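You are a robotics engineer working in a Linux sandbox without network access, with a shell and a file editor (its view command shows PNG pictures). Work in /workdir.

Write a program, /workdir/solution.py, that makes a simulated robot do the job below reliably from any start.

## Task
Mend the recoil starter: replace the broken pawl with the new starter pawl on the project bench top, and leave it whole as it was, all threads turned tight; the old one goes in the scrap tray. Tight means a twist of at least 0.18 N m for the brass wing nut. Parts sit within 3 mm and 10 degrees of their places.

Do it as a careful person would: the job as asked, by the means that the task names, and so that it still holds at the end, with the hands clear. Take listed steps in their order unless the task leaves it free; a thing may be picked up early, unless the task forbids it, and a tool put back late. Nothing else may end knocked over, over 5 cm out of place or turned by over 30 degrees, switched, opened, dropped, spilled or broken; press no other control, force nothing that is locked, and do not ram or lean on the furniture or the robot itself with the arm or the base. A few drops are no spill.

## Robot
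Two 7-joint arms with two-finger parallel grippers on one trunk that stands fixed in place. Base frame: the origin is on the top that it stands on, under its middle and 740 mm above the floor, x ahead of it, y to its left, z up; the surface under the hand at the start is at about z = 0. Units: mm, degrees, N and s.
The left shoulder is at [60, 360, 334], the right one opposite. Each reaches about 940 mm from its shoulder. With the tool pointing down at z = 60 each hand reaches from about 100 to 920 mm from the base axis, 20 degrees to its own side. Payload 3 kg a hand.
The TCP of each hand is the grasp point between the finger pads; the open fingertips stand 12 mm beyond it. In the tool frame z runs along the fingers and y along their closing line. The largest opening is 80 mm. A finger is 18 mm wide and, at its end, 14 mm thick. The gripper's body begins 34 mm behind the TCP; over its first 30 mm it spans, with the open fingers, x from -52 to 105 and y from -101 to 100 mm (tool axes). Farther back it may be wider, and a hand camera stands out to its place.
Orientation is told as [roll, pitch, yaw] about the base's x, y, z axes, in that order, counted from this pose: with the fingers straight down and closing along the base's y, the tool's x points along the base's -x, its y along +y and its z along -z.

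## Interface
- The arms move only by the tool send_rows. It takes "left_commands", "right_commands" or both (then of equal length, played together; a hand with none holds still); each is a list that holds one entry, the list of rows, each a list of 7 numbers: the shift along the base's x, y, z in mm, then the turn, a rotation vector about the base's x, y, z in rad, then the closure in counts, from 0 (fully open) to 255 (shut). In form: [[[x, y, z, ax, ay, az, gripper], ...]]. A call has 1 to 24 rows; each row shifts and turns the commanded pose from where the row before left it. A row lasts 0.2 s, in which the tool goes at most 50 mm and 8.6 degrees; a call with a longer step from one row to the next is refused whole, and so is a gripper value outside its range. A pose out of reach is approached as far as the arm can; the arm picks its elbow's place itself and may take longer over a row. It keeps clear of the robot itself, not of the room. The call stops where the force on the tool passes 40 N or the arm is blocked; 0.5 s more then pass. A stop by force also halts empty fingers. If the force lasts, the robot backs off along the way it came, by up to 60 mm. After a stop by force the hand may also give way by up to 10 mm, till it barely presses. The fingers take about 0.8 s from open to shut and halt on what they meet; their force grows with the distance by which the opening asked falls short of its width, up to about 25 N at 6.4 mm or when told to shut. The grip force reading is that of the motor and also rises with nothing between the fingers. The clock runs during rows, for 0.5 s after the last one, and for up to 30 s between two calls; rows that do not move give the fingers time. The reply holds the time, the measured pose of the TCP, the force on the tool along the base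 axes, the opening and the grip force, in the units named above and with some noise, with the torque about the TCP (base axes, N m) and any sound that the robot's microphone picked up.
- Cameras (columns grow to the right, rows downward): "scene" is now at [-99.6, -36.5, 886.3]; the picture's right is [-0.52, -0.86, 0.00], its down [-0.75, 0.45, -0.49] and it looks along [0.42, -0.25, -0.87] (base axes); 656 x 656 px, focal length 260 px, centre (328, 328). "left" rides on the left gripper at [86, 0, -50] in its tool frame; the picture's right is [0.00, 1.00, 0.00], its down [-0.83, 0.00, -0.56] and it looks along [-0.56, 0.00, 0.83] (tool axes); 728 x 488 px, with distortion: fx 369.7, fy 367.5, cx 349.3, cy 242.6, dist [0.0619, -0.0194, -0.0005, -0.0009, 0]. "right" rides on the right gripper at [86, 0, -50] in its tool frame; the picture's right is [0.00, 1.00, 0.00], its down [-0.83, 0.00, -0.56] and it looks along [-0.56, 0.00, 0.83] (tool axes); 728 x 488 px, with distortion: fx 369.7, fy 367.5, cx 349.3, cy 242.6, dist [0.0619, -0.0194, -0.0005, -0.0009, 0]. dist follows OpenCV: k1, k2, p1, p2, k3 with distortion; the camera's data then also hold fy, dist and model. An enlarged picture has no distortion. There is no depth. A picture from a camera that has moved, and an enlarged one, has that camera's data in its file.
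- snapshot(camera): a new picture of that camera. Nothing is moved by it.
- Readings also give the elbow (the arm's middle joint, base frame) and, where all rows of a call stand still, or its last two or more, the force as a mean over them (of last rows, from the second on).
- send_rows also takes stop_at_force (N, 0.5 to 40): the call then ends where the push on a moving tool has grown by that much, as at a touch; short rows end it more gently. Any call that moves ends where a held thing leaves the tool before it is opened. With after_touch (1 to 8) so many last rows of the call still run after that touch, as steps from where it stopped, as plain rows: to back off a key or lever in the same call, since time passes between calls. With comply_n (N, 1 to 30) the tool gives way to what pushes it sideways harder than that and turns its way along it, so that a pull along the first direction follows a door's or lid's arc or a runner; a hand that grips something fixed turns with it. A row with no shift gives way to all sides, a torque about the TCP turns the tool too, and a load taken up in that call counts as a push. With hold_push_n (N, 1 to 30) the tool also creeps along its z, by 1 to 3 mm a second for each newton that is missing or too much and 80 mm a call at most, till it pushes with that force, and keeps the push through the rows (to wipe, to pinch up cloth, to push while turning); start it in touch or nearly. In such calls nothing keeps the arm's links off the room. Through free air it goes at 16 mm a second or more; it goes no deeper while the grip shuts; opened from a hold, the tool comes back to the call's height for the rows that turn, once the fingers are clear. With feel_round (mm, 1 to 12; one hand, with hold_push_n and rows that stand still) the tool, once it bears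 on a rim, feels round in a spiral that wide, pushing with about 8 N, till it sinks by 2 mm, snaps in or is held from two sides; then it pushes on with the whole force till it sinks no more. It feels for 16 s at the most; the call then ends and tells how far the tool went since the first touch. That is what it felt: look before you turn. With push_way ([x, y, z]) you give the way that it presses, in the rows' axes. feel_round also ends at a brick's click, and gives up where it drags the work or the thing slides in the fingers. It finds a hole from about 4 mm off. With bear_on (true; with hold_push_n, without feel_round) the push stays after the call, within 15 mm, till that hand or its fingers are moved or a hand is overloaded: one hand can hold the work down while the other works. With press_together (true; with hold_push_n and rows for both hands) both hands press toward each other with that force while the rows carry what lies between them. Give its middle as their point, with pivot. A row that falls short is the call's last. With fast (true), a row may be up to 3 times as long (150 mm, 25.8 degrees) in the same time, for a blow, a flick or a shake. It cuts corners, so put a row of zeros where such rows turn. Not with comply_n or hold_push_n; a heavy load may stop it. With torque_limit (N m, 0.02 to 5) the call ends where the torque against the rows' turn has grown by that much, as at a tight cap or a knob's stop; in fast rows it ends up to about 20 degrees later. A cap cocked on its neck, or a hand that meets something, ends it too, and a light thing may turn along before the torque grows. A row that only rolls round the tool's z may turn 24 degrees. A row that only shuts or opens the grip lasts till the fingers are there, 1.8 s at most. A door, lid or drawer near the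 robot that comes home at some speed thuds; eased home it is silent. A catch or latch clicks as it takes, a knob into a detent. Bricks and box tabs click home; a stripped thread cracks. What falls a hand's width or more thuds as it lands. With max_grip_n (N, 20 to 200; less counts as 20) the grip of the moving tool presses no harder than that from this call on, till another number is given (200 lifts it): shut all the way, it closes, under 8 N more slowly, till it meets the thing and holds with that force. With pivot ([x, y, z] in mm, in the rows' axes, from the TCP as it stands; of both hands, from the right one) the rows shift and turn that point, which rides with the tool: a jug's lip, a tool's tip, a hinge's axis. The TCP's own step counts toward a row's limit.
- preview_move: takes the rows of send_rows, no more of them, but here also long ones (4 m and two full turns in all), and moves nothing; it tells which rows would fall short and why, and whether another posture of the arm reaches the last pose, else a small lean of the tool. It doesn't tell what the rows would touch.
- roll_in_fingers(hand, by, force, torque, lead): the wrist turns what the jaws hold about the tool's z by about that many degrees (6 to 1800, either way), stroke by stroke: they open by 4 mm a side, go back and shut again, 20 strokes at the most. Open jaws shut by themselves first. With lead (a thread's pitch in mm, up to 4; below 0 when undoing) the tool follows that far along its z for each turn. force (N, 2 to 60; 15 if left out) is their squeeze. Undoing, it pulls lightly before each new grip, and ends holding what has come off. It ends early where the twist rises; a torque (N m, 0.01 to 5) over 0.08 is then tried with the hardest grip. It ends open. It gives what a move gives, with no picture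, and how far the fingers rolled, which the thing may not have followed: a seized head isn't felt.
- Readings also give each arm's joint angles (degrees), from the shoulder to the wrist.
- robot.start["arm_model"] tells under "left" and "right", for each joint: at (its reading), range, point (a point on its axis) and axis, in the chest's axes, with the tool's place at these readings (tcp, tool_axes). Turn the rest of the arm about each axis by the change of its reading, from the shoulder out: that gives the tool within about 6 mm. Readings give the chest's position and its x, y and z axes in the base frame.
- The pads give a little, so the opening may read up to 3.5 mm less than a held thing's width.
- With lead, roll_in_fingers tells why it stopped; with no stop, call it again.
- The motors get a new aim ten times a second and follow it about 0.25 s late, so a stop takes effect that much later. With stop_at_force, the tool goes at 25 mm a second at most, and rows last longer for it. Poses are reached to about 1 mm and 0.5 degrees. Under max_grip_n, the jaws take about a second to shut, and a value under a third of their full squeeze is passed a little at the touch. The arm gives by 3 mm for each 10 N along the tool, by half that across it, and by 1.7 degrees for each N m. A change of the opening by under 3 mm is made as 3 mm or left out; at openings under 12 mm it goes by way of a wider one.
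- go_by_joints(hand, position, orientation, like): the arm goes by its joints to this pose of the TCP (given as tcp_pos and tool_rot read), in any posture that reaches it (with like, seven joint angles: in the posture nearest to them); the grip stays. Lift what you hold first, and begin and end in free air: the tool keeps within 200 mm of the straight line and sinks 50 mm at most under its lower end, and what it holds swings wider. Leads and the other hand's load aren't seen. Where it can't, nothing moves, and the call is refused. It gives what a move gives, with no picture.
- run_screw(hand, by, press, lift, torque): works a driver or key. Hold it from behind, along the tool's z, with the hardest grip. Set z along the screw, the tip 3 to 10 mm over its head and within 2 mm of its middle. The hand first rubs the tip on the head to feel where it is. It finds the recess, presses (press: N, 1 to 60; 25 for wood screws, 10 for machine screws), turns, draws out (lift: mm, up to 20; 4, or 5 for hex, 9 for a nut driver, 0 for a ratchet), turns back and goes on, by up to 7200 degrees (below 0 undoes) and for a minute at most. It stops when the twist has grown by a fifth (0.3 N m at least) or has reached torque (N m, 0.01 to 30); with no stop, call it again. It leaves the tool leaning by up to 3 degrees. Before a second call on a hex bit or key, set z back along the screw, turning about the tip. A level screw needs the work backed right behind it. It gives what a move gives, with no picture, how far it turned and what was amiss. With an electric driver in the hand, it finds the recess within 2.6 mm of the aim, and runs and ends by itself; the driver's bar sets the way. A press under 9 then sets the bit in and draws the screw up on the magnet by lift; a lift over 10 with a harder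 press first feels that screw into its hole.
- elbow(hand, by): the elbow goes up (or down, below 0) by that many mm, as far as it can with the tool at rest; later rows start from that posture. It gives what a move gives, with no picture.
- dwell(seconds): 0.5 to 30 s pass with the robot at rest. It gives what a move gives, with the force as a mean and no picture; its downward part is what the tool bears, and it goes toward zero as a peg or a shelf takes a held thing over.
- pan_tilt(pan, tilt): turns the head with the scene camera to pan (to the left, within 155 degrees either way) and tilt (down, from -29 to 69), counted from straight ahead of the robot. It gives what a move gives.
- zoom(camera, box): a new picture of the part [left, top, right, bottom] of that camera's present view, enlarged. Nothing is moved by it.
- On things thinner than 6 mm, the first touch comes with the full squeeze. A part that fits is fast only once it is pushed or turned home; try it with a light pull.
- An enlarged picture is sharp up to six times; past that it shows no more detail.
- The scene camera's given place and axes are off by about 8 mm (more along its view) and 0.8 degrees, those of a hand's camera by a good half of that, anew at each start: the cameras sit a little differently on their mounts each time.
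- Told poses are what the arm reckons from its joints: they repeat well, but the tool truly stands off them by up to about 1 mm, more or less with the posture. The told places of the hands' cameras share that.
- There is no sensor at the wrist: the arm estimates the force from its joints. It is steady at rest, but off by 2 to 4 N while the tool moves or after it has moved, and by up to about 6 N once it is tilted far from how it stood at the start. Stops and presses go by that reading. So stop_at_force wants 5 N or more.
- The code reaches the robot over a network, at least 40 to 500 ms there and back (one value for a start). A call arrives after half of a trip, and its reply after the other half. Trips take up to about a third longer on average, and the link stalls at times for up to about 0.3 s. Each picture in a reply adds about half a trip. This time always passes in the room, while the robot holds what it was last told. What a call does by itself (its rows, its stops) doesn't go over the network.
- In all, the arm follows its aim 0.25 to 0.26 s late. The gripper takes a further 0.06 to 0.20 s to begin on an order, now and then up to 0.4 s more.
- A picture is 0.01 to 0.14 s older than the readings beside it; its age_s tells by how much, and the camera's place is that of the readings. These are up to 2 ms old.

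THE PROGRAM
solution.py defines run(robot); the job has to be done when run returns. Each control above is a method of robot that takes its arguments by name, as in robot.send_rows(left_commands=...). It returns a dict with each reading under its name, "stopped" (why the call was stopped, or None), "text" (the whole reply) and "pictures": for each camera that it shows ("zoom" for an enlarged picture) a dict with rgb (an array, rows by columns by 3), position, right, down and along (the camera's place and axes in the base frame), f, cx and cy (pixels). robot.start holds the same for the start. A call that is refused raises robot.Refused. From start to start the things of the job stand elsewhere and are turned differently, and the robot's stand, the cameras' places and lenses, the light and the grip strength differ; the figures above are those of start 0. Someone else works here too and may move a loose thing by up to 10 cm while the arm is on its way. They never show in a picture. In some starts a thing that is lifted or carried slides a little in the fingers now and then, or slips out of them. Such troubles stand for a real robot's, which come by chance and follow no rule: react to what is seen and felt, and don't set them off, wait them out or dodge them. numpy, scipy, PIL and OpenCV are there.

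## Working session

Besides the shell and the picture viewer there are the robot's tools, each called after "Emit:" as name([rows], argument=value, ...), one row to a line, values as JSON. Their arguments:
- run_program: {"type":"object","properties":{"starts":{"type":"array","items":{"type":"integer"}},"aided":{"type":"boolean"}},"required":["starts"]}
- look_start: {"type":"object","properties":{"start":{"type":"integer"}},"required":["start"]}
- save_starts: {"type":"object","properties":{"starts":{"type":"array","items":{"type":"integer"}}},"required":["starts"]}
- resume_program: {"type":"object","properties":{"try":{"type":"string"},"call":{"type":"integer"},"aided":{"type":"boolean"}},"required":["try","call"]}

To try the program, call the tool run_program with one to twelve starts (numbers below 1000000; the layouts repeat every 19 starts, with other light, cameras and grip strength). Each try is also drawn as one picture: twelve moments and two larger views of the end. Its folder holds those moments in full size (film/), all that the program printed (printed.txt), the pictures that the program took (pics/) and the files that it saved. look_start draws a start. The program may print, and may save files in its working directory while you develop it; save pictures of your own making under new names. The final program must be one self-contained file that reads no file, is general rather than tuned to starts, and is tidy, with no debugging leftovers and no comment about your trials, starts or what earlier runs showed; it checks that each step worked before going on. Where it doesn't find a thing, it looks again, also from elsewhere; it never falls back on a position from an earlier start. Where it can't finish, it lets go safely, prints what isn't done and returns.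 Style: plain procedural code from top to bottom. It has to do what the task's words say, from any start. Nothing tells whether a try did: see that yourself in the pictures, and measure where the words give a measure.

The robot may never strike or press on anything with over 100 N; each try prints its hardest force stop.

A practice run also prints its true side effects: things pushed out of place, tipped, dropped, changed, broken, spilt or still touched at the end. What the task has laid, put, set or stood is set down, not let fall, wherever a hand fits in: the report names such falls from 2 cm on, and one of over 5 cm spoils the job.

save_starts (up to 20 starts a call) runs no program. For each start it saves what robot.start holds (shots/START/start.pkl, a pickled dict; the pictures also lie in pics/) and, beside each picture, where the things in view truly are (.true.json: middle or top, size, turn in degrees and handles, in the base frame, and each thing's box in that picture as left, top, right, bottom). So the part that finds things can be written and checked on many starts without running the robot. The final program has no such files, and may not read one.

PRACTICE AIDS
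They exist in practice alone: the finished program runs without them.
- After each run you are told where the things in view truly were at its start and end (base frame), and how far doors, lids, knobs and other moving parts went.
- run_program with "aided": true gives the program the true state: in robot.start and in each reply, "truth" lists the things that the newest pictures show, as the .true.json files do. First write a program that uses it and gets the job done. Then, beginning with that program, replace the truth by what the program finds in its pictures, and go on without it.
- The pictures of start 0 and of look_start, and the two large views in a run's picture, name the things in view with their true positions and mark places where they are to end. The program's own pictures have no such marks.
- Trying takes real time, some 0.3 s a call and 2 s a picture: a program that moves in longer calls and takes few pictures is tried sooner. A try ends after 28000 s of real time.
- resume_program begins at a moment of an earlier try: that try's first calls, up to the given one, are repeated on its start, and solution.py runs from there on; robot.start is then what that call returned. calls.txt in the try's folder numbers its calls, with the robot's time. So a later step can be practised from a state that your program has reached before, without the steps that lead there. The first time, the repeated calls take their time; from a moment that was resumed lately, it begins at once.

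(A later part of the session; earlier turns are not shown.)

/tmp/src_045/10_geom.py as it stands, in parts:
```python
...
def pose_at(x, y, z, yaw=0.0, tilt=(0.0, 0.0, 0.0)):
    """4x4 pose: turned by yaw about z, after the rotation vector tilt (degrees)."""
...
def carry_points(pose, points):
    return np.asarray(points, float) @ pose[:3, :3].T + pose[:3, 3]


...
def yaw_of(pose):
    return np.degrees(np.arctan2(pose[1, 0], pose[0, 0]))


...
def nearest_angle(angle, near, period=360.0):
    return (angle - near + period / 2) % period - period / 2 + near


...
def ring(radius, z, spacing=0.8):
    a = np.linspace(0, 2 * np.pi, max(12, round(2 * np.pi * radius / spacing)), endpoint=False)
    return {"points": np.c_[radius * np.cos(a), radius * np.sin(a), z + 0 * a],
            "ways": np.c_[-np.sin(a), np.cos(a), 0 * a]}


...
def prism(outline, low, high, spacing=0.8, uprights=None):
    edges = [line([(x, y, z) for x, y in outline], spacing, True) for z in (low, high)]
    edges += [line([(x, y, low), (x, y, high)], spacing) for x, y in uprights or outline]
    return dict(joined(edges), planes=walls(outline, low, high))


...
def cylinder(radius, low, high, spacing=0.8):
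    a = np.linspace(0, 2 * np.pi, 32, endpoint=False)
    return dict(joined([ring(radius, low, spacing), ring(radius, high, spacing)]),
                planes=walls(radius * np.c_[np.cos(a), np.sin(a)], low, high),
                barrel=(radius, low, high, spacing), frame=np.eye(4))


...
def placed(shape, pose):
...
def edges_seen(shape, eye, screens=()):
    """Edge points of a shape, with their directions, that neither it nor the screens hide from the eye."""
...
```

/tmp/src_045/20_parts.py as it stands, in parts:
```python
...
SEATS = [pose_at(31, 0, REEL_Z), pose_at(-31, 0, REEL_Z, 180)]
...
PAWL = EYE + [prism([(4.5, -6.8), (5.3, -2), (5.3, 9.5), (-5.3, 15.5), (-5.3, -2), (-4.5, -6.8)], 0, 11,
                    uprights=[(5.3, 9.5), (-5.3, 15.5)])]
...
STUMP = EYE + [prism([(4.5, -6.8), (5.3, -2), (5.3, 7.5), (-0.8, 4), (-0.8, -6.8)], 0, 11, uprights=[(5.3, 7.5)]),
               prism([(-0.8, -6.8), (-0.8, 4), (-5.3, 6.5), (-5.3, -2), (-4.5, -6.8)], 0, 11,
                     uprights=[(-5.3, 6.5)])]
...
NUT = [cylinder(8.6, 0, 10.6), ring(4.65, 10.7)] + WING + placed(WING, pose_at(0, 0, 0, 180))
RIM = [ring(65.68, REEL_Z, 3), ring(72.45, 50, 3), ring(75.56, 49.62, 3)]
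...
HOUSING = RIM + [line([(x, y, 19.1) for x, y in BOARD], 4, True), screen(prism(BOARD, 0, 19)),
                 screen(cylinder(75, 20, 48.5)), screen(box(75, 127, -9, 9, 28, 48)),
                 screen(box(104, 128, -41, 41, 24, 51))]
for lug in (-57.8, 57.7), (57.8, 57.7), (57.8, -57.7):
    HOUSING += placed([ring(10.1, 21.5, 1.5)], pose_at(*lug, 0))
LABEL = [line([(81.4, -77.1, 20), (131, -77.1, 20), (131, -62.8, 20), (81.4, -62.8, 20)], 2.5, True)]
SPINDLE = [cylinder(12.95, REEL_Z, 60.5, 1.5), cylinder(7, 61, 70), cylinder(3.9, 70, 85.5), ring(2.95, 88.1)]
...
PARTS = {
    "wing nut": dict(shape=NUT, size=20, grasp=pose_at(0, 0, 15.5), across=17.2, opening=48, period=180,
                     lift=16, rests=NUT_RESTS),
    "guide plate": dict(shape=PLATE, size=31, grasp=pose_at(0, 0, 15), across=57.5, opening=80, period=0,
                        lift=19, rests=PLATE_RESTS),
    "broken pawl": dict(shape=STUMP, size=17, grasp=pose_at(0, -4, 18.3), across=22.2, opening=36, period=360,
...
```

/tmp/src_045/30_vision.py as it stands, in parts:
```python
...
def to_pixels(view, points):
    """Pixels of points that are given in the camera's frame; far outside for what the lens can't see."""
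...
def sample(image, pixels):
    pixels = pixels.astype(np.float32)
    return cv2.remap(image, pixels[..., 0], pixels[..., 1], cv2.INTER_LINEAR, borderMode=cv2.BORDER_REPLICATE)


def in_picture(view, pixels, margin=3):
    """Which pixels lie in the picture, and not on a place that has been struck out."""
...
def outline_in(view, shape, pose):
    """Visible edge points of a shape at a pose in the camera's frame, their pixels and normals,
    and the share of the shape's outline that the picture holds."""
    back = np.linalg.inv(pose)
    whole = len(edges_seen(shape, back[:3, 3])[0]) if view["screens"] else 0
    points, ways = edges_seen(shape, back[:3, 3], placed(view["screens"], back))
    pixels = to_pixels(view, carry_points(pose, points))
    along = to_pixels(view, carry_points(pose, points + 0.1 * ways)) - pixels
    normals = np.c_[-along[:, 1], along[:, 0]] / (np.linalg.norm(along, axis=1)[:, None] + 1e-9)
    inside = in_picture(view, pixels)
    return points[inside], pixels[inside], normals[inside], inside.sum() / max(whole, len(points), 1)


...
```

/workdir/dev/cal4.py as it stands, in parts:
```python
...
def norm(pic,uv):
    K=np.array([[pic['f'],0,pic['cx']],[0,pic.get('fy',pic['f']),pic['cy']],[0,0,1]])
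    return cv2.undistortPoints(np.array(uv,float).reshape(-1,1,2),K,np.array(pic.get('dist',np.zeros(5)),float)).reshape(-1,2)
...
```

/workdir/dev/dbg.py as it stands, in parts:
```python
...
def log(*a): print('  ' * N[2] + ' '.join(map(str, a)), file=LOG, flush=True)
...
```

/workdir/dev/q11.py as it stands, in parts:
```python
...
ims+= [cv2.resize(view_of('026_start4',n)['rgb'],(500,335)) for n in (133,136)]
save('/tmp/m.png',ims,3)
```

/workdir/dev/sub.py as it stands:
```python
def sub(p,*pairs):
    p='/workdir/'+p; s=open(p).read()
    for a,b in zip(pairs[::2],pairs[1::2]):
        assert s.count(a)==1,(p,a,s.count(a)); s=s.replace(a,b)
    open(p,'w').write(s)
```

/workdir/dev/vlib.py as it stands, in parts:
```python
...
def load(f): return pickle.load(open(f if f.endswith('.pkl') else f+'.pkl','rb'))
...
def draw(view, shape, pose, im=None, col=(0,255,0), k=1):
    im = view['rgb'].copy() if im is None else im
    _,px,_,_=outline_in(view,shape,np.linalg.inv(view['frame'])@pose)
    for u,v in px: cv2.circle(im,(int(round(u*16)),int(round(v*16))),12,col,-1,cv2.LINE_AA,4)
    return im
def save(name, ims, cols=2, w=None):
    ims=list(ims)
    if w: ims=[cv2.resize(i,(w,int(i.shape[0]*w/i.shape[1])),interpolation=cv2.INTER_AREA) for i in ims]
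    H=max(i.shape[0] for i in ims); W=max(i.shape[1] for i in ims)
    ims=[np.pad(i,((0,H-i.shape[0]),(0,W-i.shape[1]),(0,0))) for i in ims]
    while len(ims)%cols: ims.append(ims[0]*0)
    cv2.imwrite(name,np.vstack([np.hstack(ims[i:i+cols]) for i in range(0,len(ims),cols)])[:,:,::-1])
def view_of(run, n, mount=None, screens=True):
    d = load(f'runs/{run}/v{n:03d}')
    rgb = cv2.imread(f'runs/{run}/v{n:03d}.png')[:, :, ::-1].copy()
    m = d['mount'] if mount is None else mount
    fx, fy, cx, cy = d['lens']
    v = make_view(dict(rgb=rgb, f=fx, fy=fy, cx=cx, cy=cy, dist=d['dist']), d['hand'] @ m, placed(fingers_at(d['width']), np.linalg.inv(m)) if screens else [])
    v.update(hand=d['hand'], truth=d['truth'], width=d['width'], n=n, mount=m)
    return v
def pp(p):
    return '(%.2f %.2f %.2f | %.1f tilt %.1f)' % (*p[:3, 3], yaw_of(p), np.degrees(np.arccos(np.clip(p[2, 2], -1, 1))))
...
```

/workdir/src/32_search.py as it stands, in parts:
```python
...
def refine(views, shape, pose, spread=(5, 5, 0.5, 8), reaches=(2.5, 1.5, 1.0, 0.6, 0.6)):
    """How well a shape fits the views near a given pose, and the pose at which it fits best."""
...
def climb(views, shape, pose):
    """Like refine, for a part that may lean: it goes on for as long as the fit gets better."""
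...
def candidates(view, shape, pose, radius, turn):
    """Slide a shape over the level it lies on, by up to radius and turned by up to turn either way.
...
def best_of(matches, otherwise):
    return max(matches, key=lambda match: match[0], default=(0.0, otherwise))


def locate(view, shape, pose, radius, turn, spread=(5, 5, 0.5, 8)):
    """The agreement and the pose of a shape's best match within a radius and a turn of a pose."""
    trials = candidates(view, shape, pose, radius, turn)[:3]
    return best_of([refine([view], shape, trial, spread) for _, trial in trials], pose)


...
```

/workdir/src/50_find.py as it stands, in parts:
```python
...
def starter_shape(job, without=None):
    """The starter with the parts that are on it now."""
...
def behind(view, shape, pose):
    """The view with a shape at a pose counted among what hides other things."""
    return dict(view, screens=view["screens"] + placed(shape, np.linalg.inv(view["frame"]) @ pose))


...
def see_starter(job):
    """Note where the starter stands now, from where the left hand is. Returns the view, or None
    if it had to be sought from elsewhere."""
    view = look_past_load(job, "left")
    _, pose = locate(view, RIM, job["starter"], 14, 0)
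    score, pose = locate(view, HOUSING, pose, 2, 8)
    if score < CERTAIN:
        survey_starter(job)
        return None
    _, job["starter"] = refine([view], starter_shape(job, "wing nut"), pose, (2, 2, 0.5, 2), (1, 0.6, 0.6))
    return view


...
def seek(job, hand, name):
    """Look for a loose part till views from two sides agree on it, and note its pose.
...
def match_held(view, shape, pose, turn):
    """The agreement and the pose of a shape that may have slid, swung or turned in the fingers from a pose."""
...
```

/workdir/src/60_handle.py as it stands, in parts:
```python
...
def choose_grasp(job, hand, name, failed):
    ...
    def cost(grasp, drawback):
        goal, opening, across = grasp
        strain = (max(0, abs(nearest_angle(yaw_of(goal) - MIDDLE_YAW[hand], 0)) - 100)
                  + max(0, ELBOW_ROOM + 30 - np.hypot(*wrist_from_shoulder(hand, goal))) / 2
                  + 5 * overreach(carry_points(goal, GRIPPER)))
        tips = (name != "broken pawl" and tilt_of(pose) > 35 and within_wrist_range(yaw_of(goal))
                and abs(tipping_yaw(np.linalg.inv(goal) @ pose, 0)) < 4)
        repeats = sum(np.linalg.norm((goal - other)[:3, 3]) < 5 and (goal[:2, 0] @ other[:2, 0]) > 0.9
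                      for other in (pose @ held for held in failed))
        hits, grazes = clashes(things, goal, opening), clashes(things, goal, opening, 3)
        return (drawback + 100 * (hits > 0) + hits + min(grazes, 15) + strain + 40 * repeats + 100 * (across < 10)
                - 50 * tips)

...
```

```bash
cd /workdir && python - <<'E'
exec(open('dev/sub.py').read())
sub('src/20_parts.py','''for lug in (-57.8, 57.7), (57.8, 57.7), (57.8, -57.7):
    HOUSING += placed([ring(10.1, 21.5, 1.5)], pose_at(*lug, 0))
''','''HOUSING += [placed([ring(10.1, 21.5, 1.5)], pose_at(0, 0, 0, lug) @ pose_at(81.7, 0, 0))[0] for lug in (135, 50, -50)]
''')
sub('src/50_find.py','''    score, pose = locate(view, HOUSING, pose, 2, 8)
''','''    score, pose = best_of([refine([view], HOUSING, pose), locate(view, HOUSING, pose, 2, 8)], pose)
''')
E
cat > /tmp/a.py <<'E'
exec(open('dev/vlib.py').read())
import re,sys
for s in range(int(sys.argv[1]),74,2):
    run=('046' if s<62 else '049')+'_start%d'%s
    L=open(f'runs/{run}/log.txt').read()
    res=[]
    for m in list(re.finditer(r'< locate v(\d+) HOUSING \([^)]*\) 2 8 = \[([0-9.]+)',L)):
        n=int(m.group(1)); v=view_of(run,n); d=load(f'runs/{run}/v{n:03d}'); S=d['job']['starter']
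        if d['job']['held']['left']:
            nm,h=d['job']['held']['left']; v=behind(v,PARTS[nm]['shape'],v['hand']@h)
        s0,p0=locate(v,RIM,S,14,0)
        s1,p1=best_of([refine([v], HOUSING, p0), locate(v, HOUSING, p0, 2, 8)], p0)
        res.append((s1,float(m.group(2)),abs(nearest_angle(yaw_of(p1)-yaw_of(S),0)),np.linalg.norm((p1-S)[:2,3]),n))
    r=np.array(res); print(s,'new',np.sort(r[:,0])[:3],'old',np.sort(r[:,1])[:2],'max dyaw %.1f dxy %.1f'%(r[:,2].max(),r[:,3].max()),flush=True)
E
(OMP_NUM_THREADS=1 python /tmp/a.py 50 > /tmp/o1 & OMP_NUM_THREADS=1 python /tmp/a.py 51 > /tmp/o2; wait); sort /tmp/o1 /tmp/o2
```

```text
50 new [0.82 0.83 0.84] old [0.82 0.82] max dyaw 0.3 dxy 0.6
51 new [0.89 0.9  0.9 ] old [0.89 0.9 ] max dyaw 0.3 dxy 0.8
52 new [0.87 0.87 0.87] old [0.77 0.78] max dyaw 0.3 dxy 0.7
53 new [0.86 0.86 0.87] old [0.85 0.86] max dyaw 0.3 dxy 1.7
54 new [0.86 0.87 0.87] old [0.76 0.77] max dyaw 0.7 dxy 0.5
55 new [0.81 0.81 0.82] old [0.69 0.74] max dyaw 5.2 dxy 1.0
56 new [0.88 0.88 0.88] old [0.79 0.8 ] max dyaw 7.6 dxy 1.1
57 new [0.84 0.86 0.86] old [0.71 0.73] max dyaw 3.6 dxy 1.9
58 new [0.84 0.84 0.84] old [0.73 0.75] max dyaw 4.0 dxy 0.8
59 new [0.8  0.81 0.81] old [0.8  0.81] max dyaw 4.5 dxy 1.4
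60 new [0.85 0.87 0.87] old [0.83 0.85] max dyaw 0.3 dxy 0.6
61 new [0.87 0.87 0.87] old [0.81 0.81] max dyaw 0.4 dxy 0.6
62 new [0.83 0.84 0.84] old [0.83 0.83] max dyaw 0.2 dxy 0.5
63 new [0.87 0.87 0.88] old [0.8  0.81] max dyaw 0.2 dxy 0.7
64 new [0.82 0.83 0.83] old [0.69 0.69] max dyaw 5.2 dxy 0.8
65 new [0.88 0.89 0.89] old [0.79 0.8 ] max dyaw 0.4 dxy 1.1
66 new [0.87 0.87 0.87] old [0.84 0.84] max dyaw 0.1 dxy 0.5
67 new [0.85 0.85 0.85] old [0.78 0.83] max dyaw 5.0 dxy 0.6
68 new [0.88 0.88 0.88] old [0.69 0.8 ] max dyaw 8.2 dxy 0.9
69 new [0.83 0.83 0.83] old [0.8 0.8] max dyaw 0.2 dxy 0.9
70 new [0.87 0.88 0.88] old [0.85 0.86] max dyaw 0.1 dxy 0.6
71 new [0.86 0.86 0.88] old [0.74 0.76] max dyaw 4.0 dxy 0.4
72 new [0.84 0.84 0.84] old [0.77 0.81] max dyaw 5.1 dxy 1.2
73 new [0.87 0.87 0.88] old [0.76 0.79] max dyaw 0.3 dxy 0.8
```

```bash
cd /workdir && cat > /tmp/a.py <<'E'
exec(open('dev/vlib.py').read())
import re,sys
true={55:-17,56:-34,57:-22,58:-74,59:-68.5,64:-44,67:-64,68:-51,71:-2,72:-62}
for s in list(true)[int(sys.argv[1])::2]:
    run=('046' if s<62 else '049')+'_start%d'%s
    L=open(f'runs/{run}/log.txt').read()
    res=[]
    for m in list(re.finditer(r'< locate v(\d+) HOUSING \([^)]*\) 2 8 = \[([0-9.]+)',L)):
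        n=int(m.group(1)); v=view_of(run,n); d=load(f'runs/{run}/v{n:03d}'); S=d['job']['starter']
        if d['job']['held']['left']:
            nm,h=d['job']['held']['left']; v=behind(v,PARTS[nm]['shape'],v['hand']@h)
        s0,p0=locate(v,RIM,S,14,0)
        s1,p1=best_of([refine([v], HOUSING, p0), locate(v, HOUSING, p0, 2, 8)], p0)
        _,p2=refine([v], starter_shape(d['job'], "wing nut"), p1, (2, 2, 0.5, 2), (1, 0.6, 0.6))
        res.append((yaw_of(S)-true[s],yaw_of(p2)-true[s],n))
    r=np.array(res); print(s,'old belief err',r[:,0].min().round(1),r[:,0].max().round(1),'at',r[abs(r[:,0])>2,2],'new err',r[:,1].min().round(1),r[:,1].max().round(1),flush=True)
E
(OMP_NUM_THREADS=1 python /tmp/a.py 0 > /tmp/o1 & OMP_NUM_THREADS=1 python /tmp/a.py 1 > /tmp/o2; wait); sort /tmp/o1 /tmp/o2
```

```text
55 old belief err -5.0 0.6 at [67.] new err -0.1 0.6
56 old belief err -7.0 0.8 at [73. 75. 76. 78. 80. 81. 82. 83.] new err 0.3 0.8
57 old belief err -4.9 1.5 at [69. 73. 77. 78.] new err -1.5 1.4
58 old belief err 0.3 4.5 at [59. 63.] new err 0.3 0.6
59 old belief err -0.0 4.6 at [58.] new err -0.1 0.6
64 old belief err -0.4 5.0 at [65. 71. 73. 74.] new err -0.4 -0.1
67 old belief err -0.4 4.6 at [68.] new err -0.4 -0.1
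68 old belief err -7.9 0.3 at [73.] new err 0.1 0.3
71 old belief err -4.5 -0.3 at [65. 72.] new err -0.6 -0.3
72 old belief err -0.1 5.1 at [83.] new err -0.1 0.3
```

```bash
cd /workdir && cat > dev/margins.py <<'E'
import glob,re,sys,numpy as np,collections
D=collections.defaultdict(list)
for f in sorted(sum([glob.glob(f'/workdir/runs/{r}_start*/log.txt') for r in sys.argv[1:]],[])):
    s=f.split('/')[-2].split('start')[1]; L=open(f).read().split('\n'); stack=[]; nut=[]; leads=[]
    for i,l in enumerate(L):
        t=l.strip()
        m=re.match(r'< (locate|locate_in_depth|match_held) v(\d+) (\w+) (.*) = \[([0-9.]+)',t)
        if m:
            tail=re.sub(r'\([^)]*\)','',m.group(4)).strip()
            D[f'{m.group(1)} {m.group(3)} {tail}'].append((float(m.group(5)),s,m.group(2)))
        m=re.match(r'< calibrate .* (\w+) \(.* = \[([0-9.]+)',t)
        if m: D['calibrate '+m.group(1)].append((float(m.group(2)),s,''))
        m=re.match(r'refine \[v(\d+)\] NUT .*-> ([0-9.]+)',t)
        if m: nut.append((float(m.group(2)),s,m.group(1)))
        if t.startswith('< see_nut') and nut: D['nut'].append(max(nut)); nut=[]
        m=re.match(r'refine \[v(\d+)\] (STUMP|PAWL) .*-> ([0-9.]+)',t)
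        if m:
            leads.append(float(m.group(3)))
            if len(leads)==4: a,b=leads[0]-leads[1],leads[2]-leads[3]; D['lead'].append((round(min(max(a,b),-min(a,b)),2),s,m.group(1))); leads=[]
        m=re.match(r"< match_both \['v(\d+)' 'v(\d+)'\] ([a-z ]+) = \[([0-9.]+)",t)
        if m: D['both '+m.group(3)].append((float(m.group(4)),s,m.group(2)))
for k,v in sorted(D.items()):
    v.sort(); print(k,'| n',len(v),'med %.2f'%np.median([x[0] for x in v]),'|',' '.join(f'{a}@{s}v{n}' for a,s,n in v[:6]))
E
python dev/margins.py 046 049
```

```text
calibrate TRAY | n 24 med 0.81 | 0.77@58v 0.78@56v 0.79@55v 0.79@65v 0.8@50v 0.8@52v
calibrate shape | n 24 med 0.87 | 0.83@55v 0.85@50v 0.85@57v 0.85@58v 0.86@52v 0.86@54v
lead | n 24 med 0.20 | 0.13@55v35 0.14@52v35 0.15@71v35 0.16@57v35 0.16@63v33 0.17@50v33
locate HOUSING 2 8 | n 902 med 0.88 | 0.69@55v71 0.69@64v57 0.69@64v61 0.69@68v34 0.7@64v66 0.71@57v68
locate HOUSING 4 180 [8 8 4 5] | n 29 med 0.89 | 0.83@55v5 0.85@55v72 0.85@56v5 0.85@57v5 0.85@72v5 0.86@53v5
locate NUT 12 30 | n 78 med 0.76 | 0.07@66v50 0.09@72v53 0.36@51v55 0.46@56v64 0.47@68v52 0.48@65v50
locate PARTS_BOARD 70 180 | n 24 med 0.81 | 0.69@50v15 0.7@55v15 0.73@62v15 0.73@66v15 0.74@63v15 0.74@69v15
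locate PAWL 12 30 | n 98 med 0.86 | 0.1@52v38 0.1@55v38 0.64@55v47 0.66@65v40 0.69@71v42 0.71@64v40
locate PLATE 12 0.00 | n 73 med 0.91 | 0.07@59v46 0.84@50v49 0.84@55v33 0.85@55v52 0.85@59v55 0.85@62v32
locate RIM 14 0 | n 902 med 0.92 | 0.79@59v28 0.8@59v19 0.8@59v21 0.8@59v26 0.81@59v22 0.81@59v29
locate RIM 240 0 [8 8 4] | n 29 med 0.92 | 0.7@65v5 0.71@68v5 0.77@61v5 0.78@63v5 0.84@70v5 0.89@72v5
locate STUMP 12 30 | n 75 med 0.87 | 0.05@54v70 0.38@65v77 0.39@68v83 0.41@68v77 0.45@62v77 0.47@63v70
locate TRAY 180 90 [8 8 4 5] | n 24 med 0.82 | 0.62@61v1 0.69@59v1 0.7@52v1 0.73@71v1 0.74@53v1 0.76@65v1
locate TRAY 20 10 | n 24 med 0.72 | 0.67@59v78 0.68@70v72 0.69@52v80 0.69@62v82 0.71@51v76 0.71@54v76
locate_in_depth RIM 12 0 | n 29 med 0.94 | 0.89@72v5 0.9@53v5 0.9@55v5 0.91@60v5 0.91@62v5 0.91@66v5
locate_in_depth TRAY 12 3 | n 24 med 0.83 | 0.8@59v1 0.81@58v1 0.82@53v1 0.82@54v1 0.82@55v1 0.82@60v1
locate_in_depth TRAY 26 2 | n 72 med 0.84 | 0.79@58v3 0.8@50v3 0.8@59v3 0.81@52v3 0.81@55v2 0.81@55v3
locate_in_depth shape 26 2 | n 120 med 0.88 | 0.77@55v9 0.81@55v7 0.81@55v8 0.83@61v9 0.84@58v7 0.84@61v7
match_held BEVELLED_PAWL 30 | n 48 med 0.67 | 0.6@55v46 0.62@50v39 0.62@61v39 0.62@68v41 0.63@62v38 0.63@62v40
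match_held NUT 30 | n 50 med 0.73 | 0.62@55v58 0.63@62v52 0.63@72v65 0.65@50v55 0.65@58v52 0.68@54v51
match_held PLATE 0 | n 48 med 0.87 | 0.77@69v46 0.79@55v53 0.79@57v48 0.79@64v46 0.8@50v46 0.8@55v55
nut | n 645 med 0.70 | 0.44@51v61 0.45@55v63 0.45@56v70 0.46@65v63 0.47@56v20 0.47@63v56
```

```bash
cd /workdir && cat > /tmp/a.py <<'E'
exec(open('dev/vlib.py').read())
import re
ims=[]
for s,n,nm in (51,55,'wing nut'),(56,64,'wing nut'),(68,52,'wing nut'),(65,77,'broken pawl'),(68,83,'broken pawl'),(62,77,'broken pawl'):
    run=('046' if s<62 else '049')+'_start%d'%s
    v=view_of(run,n); d=load(f'runs/{run}/v{n:03d}'); P=d['job']['at'][nm]; sh=PARTS[nm]['shape']
    v=behind(v,starter_shape(d['job']),d['job']['starter'])
    sc,p=locate(v,sh,P,12,30); s2,p2=refine([v],sh,P); s3,p3=climb([v],sh,p)
    print(s,n,pp(v['hand']),'belief',pp(P),'\n   loc %.2f'%sc,pp(p),'ref %.2f'%s2,pp(p2),'climb %.2f'%s3,pp(p3))
    L=open(f'runs/{run}/log.txt').read(); i=L.index(f'look v{n} '); print('   ',re.search(r'< seek.*',L[i:]).group(0))
    ims.append(draw(v,sh,p,draw(v,sh,P),(255,0,255)))
save('/tmp/m.png',ims,3,520)
E
python /tmp/a.py
```

```text
51 55 (327.40 -251.20 129.40 | -28.1 tilt 0.1) belief (326.42 -250.87 81.16 | -28.6 tilt 0.7) 
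   loc 0.36 (328.31 -250.70 81.14 | -33.0 tilt 0.7) ref 0.74 (326.62 -251.03 81.32 | -27.6 tilt 0.7) climb 0.75 (325.72 -250.35 82.36 | -27.5 tilt 2.1)
    < seek  = None (327.1 -250.9 80.9|-28.5 t2.2)
56 64 (278.30 -311.60 134.40 | -175.2 tilt 0.4) belief (280.66 -311.35 82.56 | -175.7 tilt 0.2) 
   loc 0.46 (280.34 -311.14 82.67 | -174.9 tilt 0.2) ref 0.46 (280.34 -311.13 82.66 | -174.8 tilt 0.2) climb 0.77 (281.22 -311.09 83.37 | -175.5 tilt 2.7)
    < seek  = None (279.1 -311.0 81.2|-174.7 t1.5)
68 52 (280.80 -49.90 55.60 | -83.6 tilt 0.3) belief (280.16 -49.65 0.45 | -83.7 tilt 0.1) 
   loc 0.47 (280.19 -49.67 0.69 | -83.6 tilt 0.1) ref 0.47 (280.19 -49.67 0.69 | -83.6 tilt 0.1) climb 0.52 (280.28 -48.76 1.77 | -83.4 tilt 0.6)
    < seek  = None (280.6 -49.9 1.3|-83.5 t0.7)
65 77 (212.70 -9.90 54.10 | 4.0 tilt 0.3) belief (215.12 -10.62 -0.04 | -85.8 tilt 0.1) 
   loc 0.38 (208.12 -10.66 -0.03 | -89.3 tilt 0.1) ref 0.91 (215.34 -10.38 -0.00 | -85.1 tilt 0.1) climb 0.39 (208.58 -10.41 -0.48 | -89.0 tilt 2.4)
    < seek  = None (215.7 -10.6 1.3|-86.2 t0.9)
68 83 (507.30 -455.90 53.20 | -0.4 tilt 0.4) belief (509.48 -455.88 5.23 | -90.1 tilt 0.9) 
   loc 0.39 (500.57 -455.48 5.22 | -91.9 tilt 0.9) ref 0.92 (508.44 -455.83 5.17 | -89.5 tilt 0.9) climb 0.38 (502.05 -455.83 6.31 | -89.6 tilt 5.0)
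    < seek  = None (509.1 -455.7 4.4|-90.0 t1.3)
62 77 (324.50 -108.30 54.10 | -10.3 tilt 0.4) belief (326.92 -108.27 0.53 | -100.2 tilt 0.9) 
   loc 0.45 (318.68 -106.39 0.49 | -99.1 tilt 0.9) ref 0.93 (325.53 -107.40 0.64 | -100.1 tilt 0.9) climb 0.47 (319.68 -106.48 -0.77 | -99.4 tilt 1.2)
    < seek  = None (326.8 -108.0 1.0|-99.6 t1.8)
```

View /tmp/m.png

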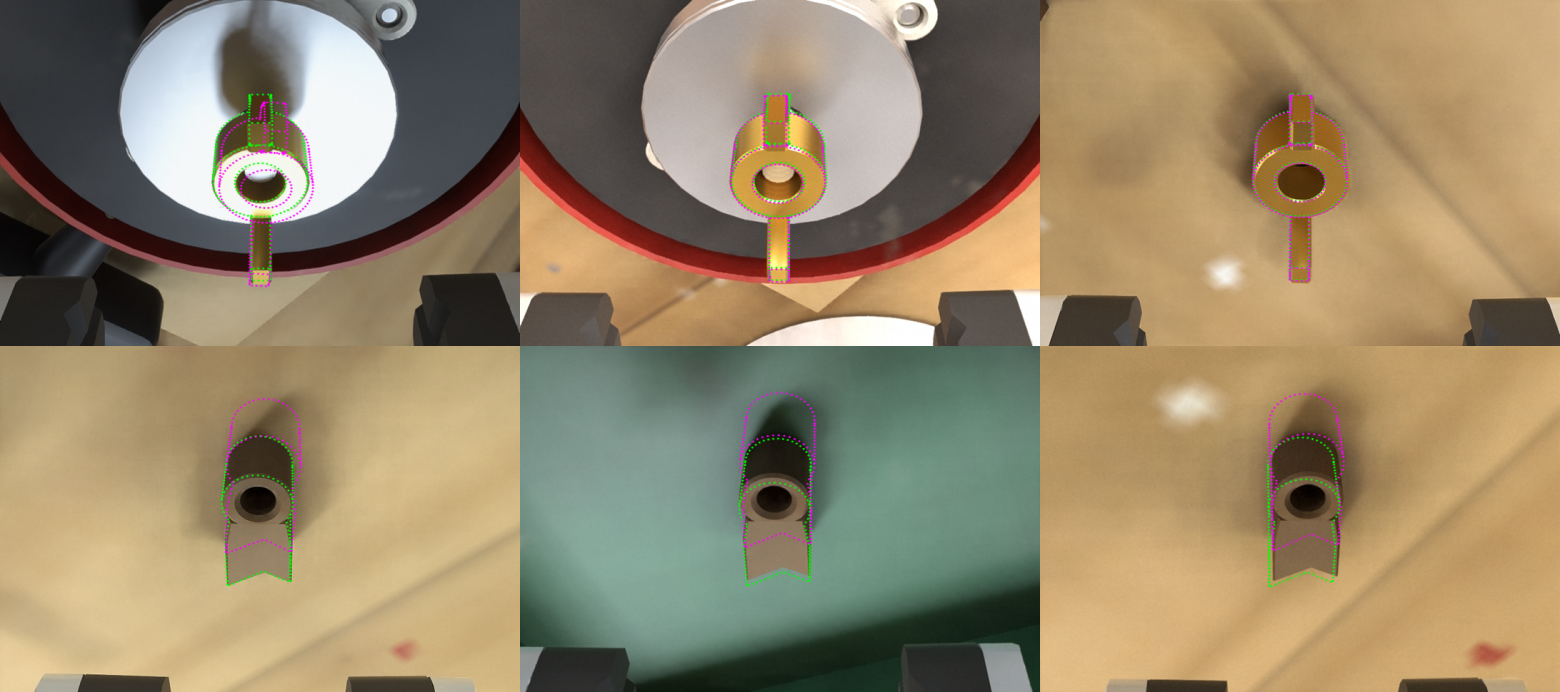

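```bash
cd /workdir && python - <<'E'
exec(open('dev/sub.py').read())
sub('src/50_find.py','''    score, pose = best_of([refine([view], HOUSING, pose), locate(view, HOUSING, pose, 2, 8)], pose)
''','''    score, pose = locate(view, HOUSING, pose, 2, 8)
''')
sub('src/32_search.py','''    trials = candidates(view, shape, pose, radius, turn)[:3]
    return best_of([refine([view], shape, trial, spread) for _, trial in trials], pose)
''','''    trials = [pose] + [trial for _, trial in candidates(view, shape, pose, radius, turn)[:3]]
    return best_of([refine([view], shape, trial, spread) for trial in trials], pose)
''')
E
cat > /tmp/a.py <<'E'
exec(open('dev/vlib.py').read())
ims=[]
for s,n,nm in (56,64,'wing nut'),(68,52,'wing nut'),(65,50,'wing nut'):
    run=('046' if s<62 else '049')+'_start%d'%s
    v=view_of(run,n); d=load(f'runs/{run}/v{n:03d}'); P=d['job']['at'][nm]; sh=PARTS[nm]['shape']
    sc,p=locate(v,sh,P,12,30); print(sc,pp(p))
    _,px,nm_,_=outline_in(v,sh,np.linalg.inv(v['frame'])@p)
    dbl=np.c_[nm_[:,0]**2-nm_[:,1]**2,2*nm_[:,0]*nm_[:,1]]
    slack = 0.15 * v["lens"][0] / np.linalg.norm(v["frame"][:3, 3] - p[:3, 3])
    across = px[:, None] + nm_[:, None] * np.array([-slack, 0, slack])[:, None]
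    sup=(sample(v['field'],across)*dbl[:,None]).sum(2).max(1)
    c=px.mean(0).astype(int); x0,y0=c[0]-90,c[1]-130
    im=cv2.resize(v['rgb'][y0:y0+300,x0:x0+180],None,fx=3,fy=3,interpolation=cv2.INTER_CUBIC)
    for (u,w),q in zip(px,sup): cv2.circle(im,(int((u-x0+.5)*3),int((w-y0+.5)*3)),2,(0,255,0) if q>.5 else (255,0,255),-1)
    ims.append(im)
save('/tmp/m.png',ims,3)
E
python /tmp/a.py
```

```text
0.46491642755361917 (280.34 -311.14 82.67 | -174.9 tilt 0.2)
0.4659956809483757 (280.19 -49.67 0.69 | -83.6 tilt 0.1)
0.4848453832204719 (269.26 -50.17 0.90 | -86.2 tilt 0.2)
```

View /tmp/m.png

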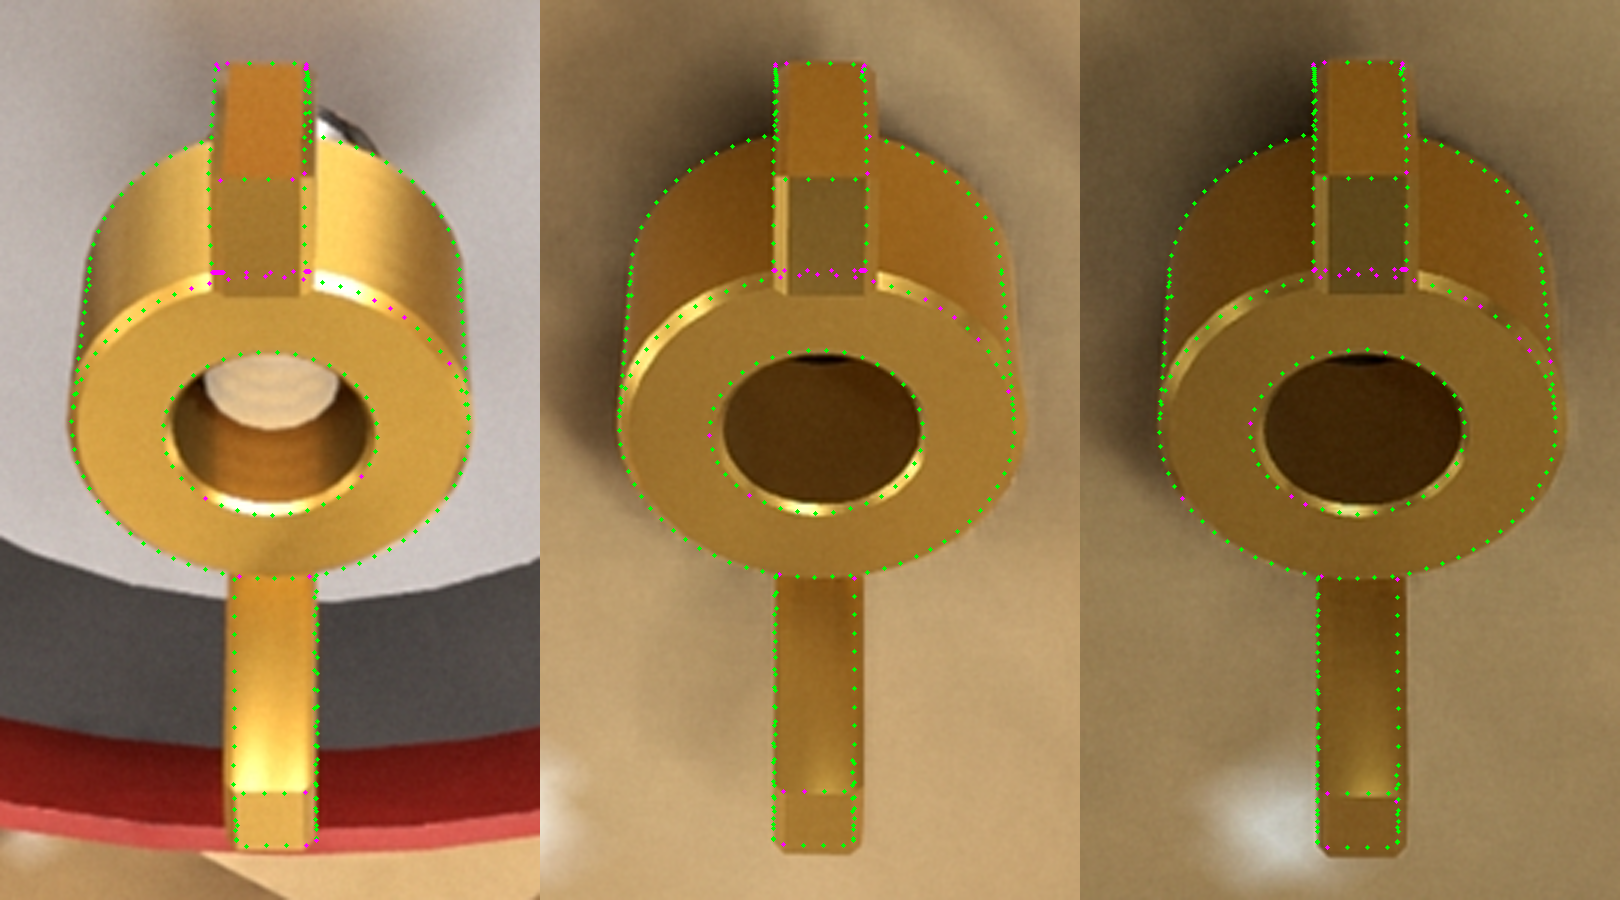

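```bash
cd /workdir && cat > /tmp/a.py <<'E'
exec(open('dev/vlib.py').read())
import re,sys
def mk(th,inner,R=8.6,H=10.6,hole=4.65):
    W=placed([prism([(inner[0], 1), (13, 3), (18.5, 9.5), (18.5, 17.5), (14.5, 18), inner], -th, th)],pose_at(0, 0, 0, 0, (90, 0, 0)))
    return [cylinder(R, 0, H), ring(hole, H+.1)] + W + placed(W, pose_at(0, 0, 0, 180))
old_outline=outline_in
def new_outline(view, shape, pose):
    back = np.linalg.inv(pose)
    whole = len(edges_seen(shape, back[:3, 3])[0]) if view["screens"] else 0
    points, ways = edges_seen(shape, back[:3, 3], placed(view["screens"], back))
    pixels = to_pixels(view, carry_points(pose, points))
    along = to_pixels(view, carry_points(pose, points + 0.1 * ways)) - pixels
    normals = np.c_[-along[:, 1], along[:, 0]] / (np.linalg.norm(along, axis=1)[:, None] + 1e-9)
    inside = in_picture(view, pixels)
    rays=points-back[:3,3]
    keep=inside&(abs((rays*ways).sum(1))<0.97*np.linalg.norm(rays,axis=1))
    return points[keep], pixels[keep], normals[keep], inside.sum() / max(whole, len(points), 1)
cases=[]
for s in range(50,74):
    run=('046' if s<62 else '049')+'_start%d'%s; L=open(f'runs/{run}/log.txt').read()
    for m in re.finditer(r'< locate v(\d+) NUT .*= \[([0-9.]+)',L):
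        if float(m.group(2))>0.2:
            n=int(m.group(1)); d=load(f'runs/{run}/v{n:03d}'); cases.append(('part',behind(view_of(run,n),starter_shape(d['job']),d['job']['starter']),d['job']['at']['wing nut'],None))
    ns=sorted({int(x) for x in re.findall(r'refine \[v(\d+)\] NUT',L)})
    for n in ns[s%4::4]:
        d=load(f'runs/{run}/v{n:03d}'); S=d['job']['starter']
        m=max(re.findall(r'refine \[v%d\] NUT .*-> ([0-9.]+) \((\S+) (\S+) (\S+)\|(\S+) '%n,L))
        cases.append(('stud',behind(view_of(run,n),starter_shape(d['job'],'wing nut'),S),pose_at(*map(float,m[1:])),None))
variants=[('old',NUT,old_outline),('filter',NUT,new_outline),('th2',mk(1.95,(8,9.5)),new_outline),('inner',mk(1.95,(7.2,10.2)),new_outline),('innerR',mk(1.95,(7.2,10.2),8.75),new_outline),('inner nofilter',mk(1.95,(7.2,10.2)),old_outline)]
for name,sh,o in variants:
    outline_in=o
    for kind in 'part','stud':
        r=np.array([(lambda q:(q[0],q[1][2,3]-P[2,3]))(refine([v],sh,P,(5,5,.5,8) if kind=='part' else (0.15, 0.15, 2, 10))) for k,v,P,_ in cases if k==kind])
        print(name,kind,len(r),np.percentile(r[:,0],[0,5,25,50]),'dz %.2f sd %.2f'%(r[:,1].mean(),r[:,1].std()),flush=True)
E
python /tmp/a.py
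```

```text
old part 76 [0.46 0.51 0.72 0.77] dz 0.21 sd 0.09
old stud 163 [0.31 0.56 0.64 0.7 ] dz 0.01 sd 0.04
filter part 76 [0.57 0.71 0.77 0.79] dz 0.22 sd 0.08
filter stud 163 [0.48 0.56 0.65 0.71] dz 0.00 sd 0.04
th2 part 76 [0.55 0.69 0.73 0.76] dz 0.31 sd 0.11
th2 stud 163 [0.46 0.55 0.64 0.7 ] dz 0.01 sd 0.05
inner part 76 [0.55 0.7  0.75 0.77] dz 0.31 sd 0.11
inner stud 163 [0.46 0.56 0.64 0.69] dz 0.01 sd 0.06
innerR part 76 [0.55 0.7  0.76 0.79] dz 0.19 sd 0.12
innerR stud 163 [0.48 0.57 0.64 0.68] dz -0.02 sd 0.10
inner nofilter part 76 [0.49 0.58 0.68 0.75] dz 0.30 sd 0.11
inner nofilter stud 163 [0.45 0.55 0.63 0.69] dz 0.01 sd 0.06
```

```bash
cd /workdir && python - <<'E'
exec(open('dev/sub.py').read())
sub('src/30_vision.py','''    """Visible edge points of a shape at a pose in the camera's frame, their pixels and normals,
    and the share of the shape's outline that the picture holds."""''','''    """Visible edge points of a shape at a pose in the camera's frame, their pixels and normals,
    and the share of the shape's outline that the picture holds. Edges that are seen end on are left out."""''',
'''    inside = in_picture(view, pixels)
    return points[inside], pixels[inside], normals[inside], inside.sum() / max(whole, len(points), 1)
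''','''    inside, rays = in_picture(view, pixels), points - back[:3, 3]
    kept = inside & (abs((rays * ways).sum(1)) < 0.97 * np.linalg.norm(rays, axis=1))
    return points[kept], pixels[kept], normals[kept], inside.sum() / max(whole, len(points), 1)
''')
E
cat > /tmp/a.py <<'E'
exec(open('dev/vlib.py').read())
import re,sys,collections
D=collections.defaultdict(list)
for s in range(50+int(sys.argv[1]),74,2):
    run=('046' if s<62 else '049')+'_start%d'%s; L=open(f'runs/{run}/log.txt').read()
    for m in re.finditer(r'< match_held v(\d+) (\w+) .* (\d+) = \[([0-9.]+) \((\S+) (\S+) (\S+)\|(\S+) ',L):
        n=int(m.group(1)); d=load(f'runs/{run}/v{n:03d}'); v=behind(view_of(run,n),starter_shape(d['job']),d['job']['starter'])
        sc,p=match_held(v,globals()[m.group(2)],v['hand']@d['job']['held']['left'][1],int(m.group(3)))
        D['held '+m.group(2)].append((sc,float(m.group(4)),np.hypot(*(p[:2,3]-[float(m.group(5)),float(m.group(6))]))))
    for m in re.finditer(r'> see_part (\w+) ([a-z ]+?)( 0.62)?\n.*look v(\d+).*\n.*= \[([0-9.]+) \((\S+) (\S+) (\S+)\|',L):
        n=int(m.group(4)); nm=m.group(2); d=load(f'runs/{run}/v{n:03d}'); v=behind(view_of(run,n),starter_shape(d['job']),d['job']['starter'])
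        sc,p=locate(v,PARTS[nm]['shape'],d['job']['at'][nm],12,min(30,PARTS[nm]['period']/2))
        D['part '+nm].append((sc,float(m.group(5)),np.hypot(*(p[:2,3]-[float(m.group(6)),float(m.group(7))]))))
    n=int(re.search(r'refine \[v(\d+)\] STUMP',L).group(1)); d=load(f'runs/{run}/v{n:03d}'); S=d['job']['starter']; view=behind(view_of(run,n),SPINDLE,S)
    l=[refine([view], STUMP, S @ seat, (0.5, 0.5, 0.3, 2))[0]- refine([view], PAWL, S @ seat, (0.5, 0.5, 0.3, 2))[0] for seat in SEATS]
    D['lead'].append((min(l[0],-l[1]),0,0))
for k,r in sorted(D.items()):
    r=np.array(r); print(k,len(r),'new',np.sort(r[:,0])[:5],'old',np.sort(r[:,1])[:5],'moved',np.percentile(r[r[:,1]>.55,2],[50,100]) if k!='lead' else '')
E
(OMP_NUM_THREADS=1 python /tmp/a.py 0 > /tmp/o1 & OMP_NUM_THREADS=1 python /tmp/a.py 1 > /tmp/o2; wait); sort /tmp/o1 /tmp/o2
```

```text
held BEVELLED_PAWL 24 new [0.6  0.62 0.64 0.64 0.65] old [0.6  0.62 0.64 0.64 0.65] moved [0.04 0.06]
held BEVELLED_PAWL 24 new [0.62 0.62 0.63 0.63 0.63] old [0.62 0.62 0.63 0.63 0.63] moved [0.03 0.06]
held NUT 24 new [0.67 0.69 0.7  0.72 0.73] old [0.63 0.63 0.65 0.65 0.68] moved [0.06 0.8 ]
held NUT 26 new [0.69 0.71 0.73 0.74 0.74] old [0.62 0.68 0.69 0.7  0.7 ] moved [0.09 0.78]
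held PLATE 24 new [0.77 0.79 0.79 0.8  0.84] old [0.77 0.79 0.79 0.8  0.84] moved [0.04 0.06]
held PLATE 24 new [0.79 0.8  0.8  0.81 0.82] old [0.79 0.8  0.8  0.81 0.82] moved [0.04 0.06]
lead 12 new [0.13 0.16 0.16 0.17 0.18] old [0. 0. 0. 0. 0.] moved 
lead 12 new [0.15 0.17 0.18 0.18 0.2 ] old [0. 0. 0. 0. 0.] moved 
part broken pawl 36 new [0.8  0.83 0.84 0.85 0.86] old [0.38 0.47 0.77 0.8  0.83] moved [0.05 0.89]
part broken pawl 39 new [0.05 0.73 0.81 0.82 0.82] old [0.05 0.39 0.41 0.45 0.72] moved [0.04 0.82]
part guide plate 36 new [0.84 0.85 0.86 0.86 0.87] old [0.84 0.85 0.86 0.86 0.87] moved [0.04 0.18]
part guide plate 37 new [0.07 0.84 0.85 0.85 0.87] old [0.07 0.84 0.85 0.85 0.87] moved [0.05 0.52]
part new pawl 37 new [0.1  0.66 0.69 0.69 0.72] old [0.1  0.64 0.66 0.69 0.72] moved [0.04 0.15]
part new pawl 37 new [0.1  0.71 0.74 0.75 0.76] old [0.1  0.71 0.74 0.75 0.76] moved [0.05 0.07]
part sound pawl 12 new [0.84 0.88 0.89 0.9  0.9 ] old [0.84 0.88 0.89 0.9  0.9 ] moved [0.04 0.06]
part sound pawl 12 new [0.86 0.86 0.87 0.87 0.89] old [0.86 0.86 0.87 0.87 0.89] moved [0.04 0.06]
part wing nut 38 new [0.07 0.09 0.66 0.73 0.74] old [0.07 0.09 0.46 0.47 0.49] moved [0.06 0.29]
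part wing nut 40 new [0.66 0.69 0.72 0.74 0.75] old [0.36 0.48 0.64 0.66 0.66] moved [0.05 0.31]
```

```bash
cd /workdir && cat > dev/margins2.py <<'E'
import glob,re,sys,numpy as np,collections
D=collections.defaultdict(list)
for f in sorted(sum([glob.glob(f'/workdir/runs/{r}_start*/log.txt') for r in sys.argv[1:]],[])):
    s=f.split('/')[-2].split('start')[1]; T=open(f).read(); L=[l.strip() for l in T.split('\n')]; name=None; onto=False; S=None
    for i,t in enumerate(L):
        if t.startswith('> put_on'): name=re.match(r'> put_on ([a-z ]+) \(',t).group(1)
        if t.startswith('> lower_onto'): onto=True
        if t.startswith('< lower_onto'): onto=False
        m=re.match(r'< lower \w+ \S+ = (\S+)',t)
        if m and onto: D['gap '+name].append((float(m.group(1)),s))
        if t.startswith('< close_on  = True'):
            c=next(x for x in L[i::-1] if x.startswith('> close_on')); w=float(re.search(r' w (\S+)',next(x for x in L[i::-1] if x.startswith('send#'))).group(1))
            D['width '+re.match(r'> close_on (\w+ [a-z ]+) \(',c).group(1)].append((round(w-float(c.split()[-1][:-1]),1),s))
        if t.startswith('< grip_nut'):
            D['nut width'].append((round(float(re.search(r' w (\S+)',next(x for x in L[i::-1] if x.startswith('send#'))).group(1))-17.2,1),s))
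        m=re.match(r'< see_held  = True \((\S+) (\S+) (\S+)\|(\S+) t(\S+)\)',t)
        if m: D['held z '+name].append((float(m.group(3)),s)); D['held tilt '+name].append((float(m.group(5)),s))
    h=re.findall(r'< see_nut  = (\S+)',T); D['last height'].append((float(h[-1]),s)); D['first height'].append((float(h[0]),s))
    D['strokes'].append((T.count('> grip_nut'),s)); D['gone_home false'].append((T.count('gone_home  = False'),s))
    D['regrips'].append((T.count('> see_nut')-T.count('> release_nut')-2,s))
    D['elbow sets'].append((T.count('> set_elbow'),s))
    D['stops'].append((len(re.findall(r'!! stopped(?!.*(?:push|torque|held thing))',T)),s))
for k,v in sorted(D.items()):
    v.sort(); print(k,'| n',len(v),'|',' '.join(f'{a}@{s}' for a,s in v[:3]),'.. %.1f ..'%np.median([x[0] for x in v]),' '.join(f'{a}@{s}' for a,s in v[-3:]))
E
python dev/margins2.py 046 049; cat runs/04[69]_start*/log.txt | grep -o '!! .*' | sed -E 's/[0-9.]+/N/g' | cut -c1-130 | sort | uniq -c | sort -rn | head
```

```text
elbow sets | n 24 | 3@51 3@53 3@54 .. 3.0 .. 4@68 5@52 5@64
first height | n 24 | 73.54@54 73.65@73 73.69@66 .. 73.8 .. 73.95@57 74.03@68 74.21@51
gap guide plate | n 24 | 0.52@61 0.87@66 0.89@51 .. 1.1 .. 1.31@60 1.33@55 1.8@69
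gap new pawl | n 24 | 1.14@62 1.23@73 1.27@67 .. 1.5 .. 9.74@72 9.89@50 10.04@66
gap wing nut | n 24 | 1.25@62 1.26@64 1.27@60 .. 1.6 .. 2.01@63 2.12@55 2.61@56
gone_home false | n 24 | 0@50 0@51 0@52 .. 0.0 .. 0@73 1@57 1@69
held tilt guide plate | n 48 | 0.1@50 0.1@60 0.1@65 .. 0.4 .. 0.8@59 0.8@69 0.8@69
held tilt new pawl | n 48 | 0.1@53 0.1@62 0.1@64 .. 0.3 .. 0.7@62 0.7@66 0.9@66
held tilt wing nut | n 50 | 0.1@69 0.2@50 0.2@55 .. 0.5 .. 2.4@56 2.6@50 3.0@56
held z guide plate | n 48 | -17.0@73 -16.7@73 -16.1@55 .. -14.8 .. -13.9@53 -13.5@69 -13.2@69
held z new pawl | n 48 | -17.1@50 -17.1@50 -17.0@61 .. -15.1 .. -14.5@55 -14.0@63 -14.0@63
held z wing nut | n 50 | -17.2@59 -17.1@59 -17.0@56 .. -15.1 .. -14.4@51 -14.4@54 -12.4@57
last height | n 24 | 73.51@50 73.54@63 73.55@67 .. 73.6 .. 73.74@52 73.85@57 73.88@62
nut width | n 619 | -0.8@50 -0.6@50 -0.6@50 .. -0.1 .. 0.1@57 0.1@57 0.1@57
regrips | n 24 | 0@50 0@51 0@52 .. 0.0 .. 0@73 1@53 1@72
stops | n 24 | 5@62 5@63 7@65 .. 13.0 .. 16@50 16@59 18@57
strokes | n 24 | 25@50 25@54 25@56 .. 25.5 .. 27@62 27@71 28@52
width left broken pawl | n 24 | -0.6@53 -0.6@55 -0.6@64 .. -0.4 .. -0.2@72 -0.2@73 0.0@52
width left guide plate | n 52 | -1.8@54 -1.7@64 -1.6@51 .. -0.7 .. 0.0@57 0.0@57 0.0@68
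width left new pawl | n 24 | -0.6@50 -0.6@61 -0.4@51 .. -0.2 .. 0.0@52 0.0@71 0.1@57
width left wing nut | n 27 | -0.6@59 -0.4@54 -0.4@55 .. -0.1 .. 0.1@57 0.2@69 0.2@69
width right broken pawl | n 26 | -1.2@51 -1.1@53 -1.1@64 .. -0.8 .. -0.4@56 -0.4@66 -0.4@69
    243 !! stopped in row N (left hand): the force on the tool changed by as much as was asked; the commanded pose now lies on the row's l
     36 !! stopped in row N (right hand): the force on the tool changed by as much as was asked; the commanded pose now lies on the row's 
      3 !! the left tool went since the first touch: [-N, N, -N] / stopped in row N (left hand): it sank and bears again, or is held from 
      2 !! the left tool went since the first touch: [-N, N, N] / stopped in row N (left hand): it sank and bears again, or is held from t
      2 !! stopped in row N (right hand): the held thing left the tool; the commanded pose is now the measured one
      2 !! stopped in row N (left hand): the held thing left the tool; the commanded pose is now the measured one
      1 !! the left tool went since the first touch: [N, N, N] / stopped in row N (left hand): it sank and bears again, or is held from tw
      1 !! the left tool went since the first touch: [N, N, -N] / stopped in row N (left hand): it sank and bears again, or is held from t
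```

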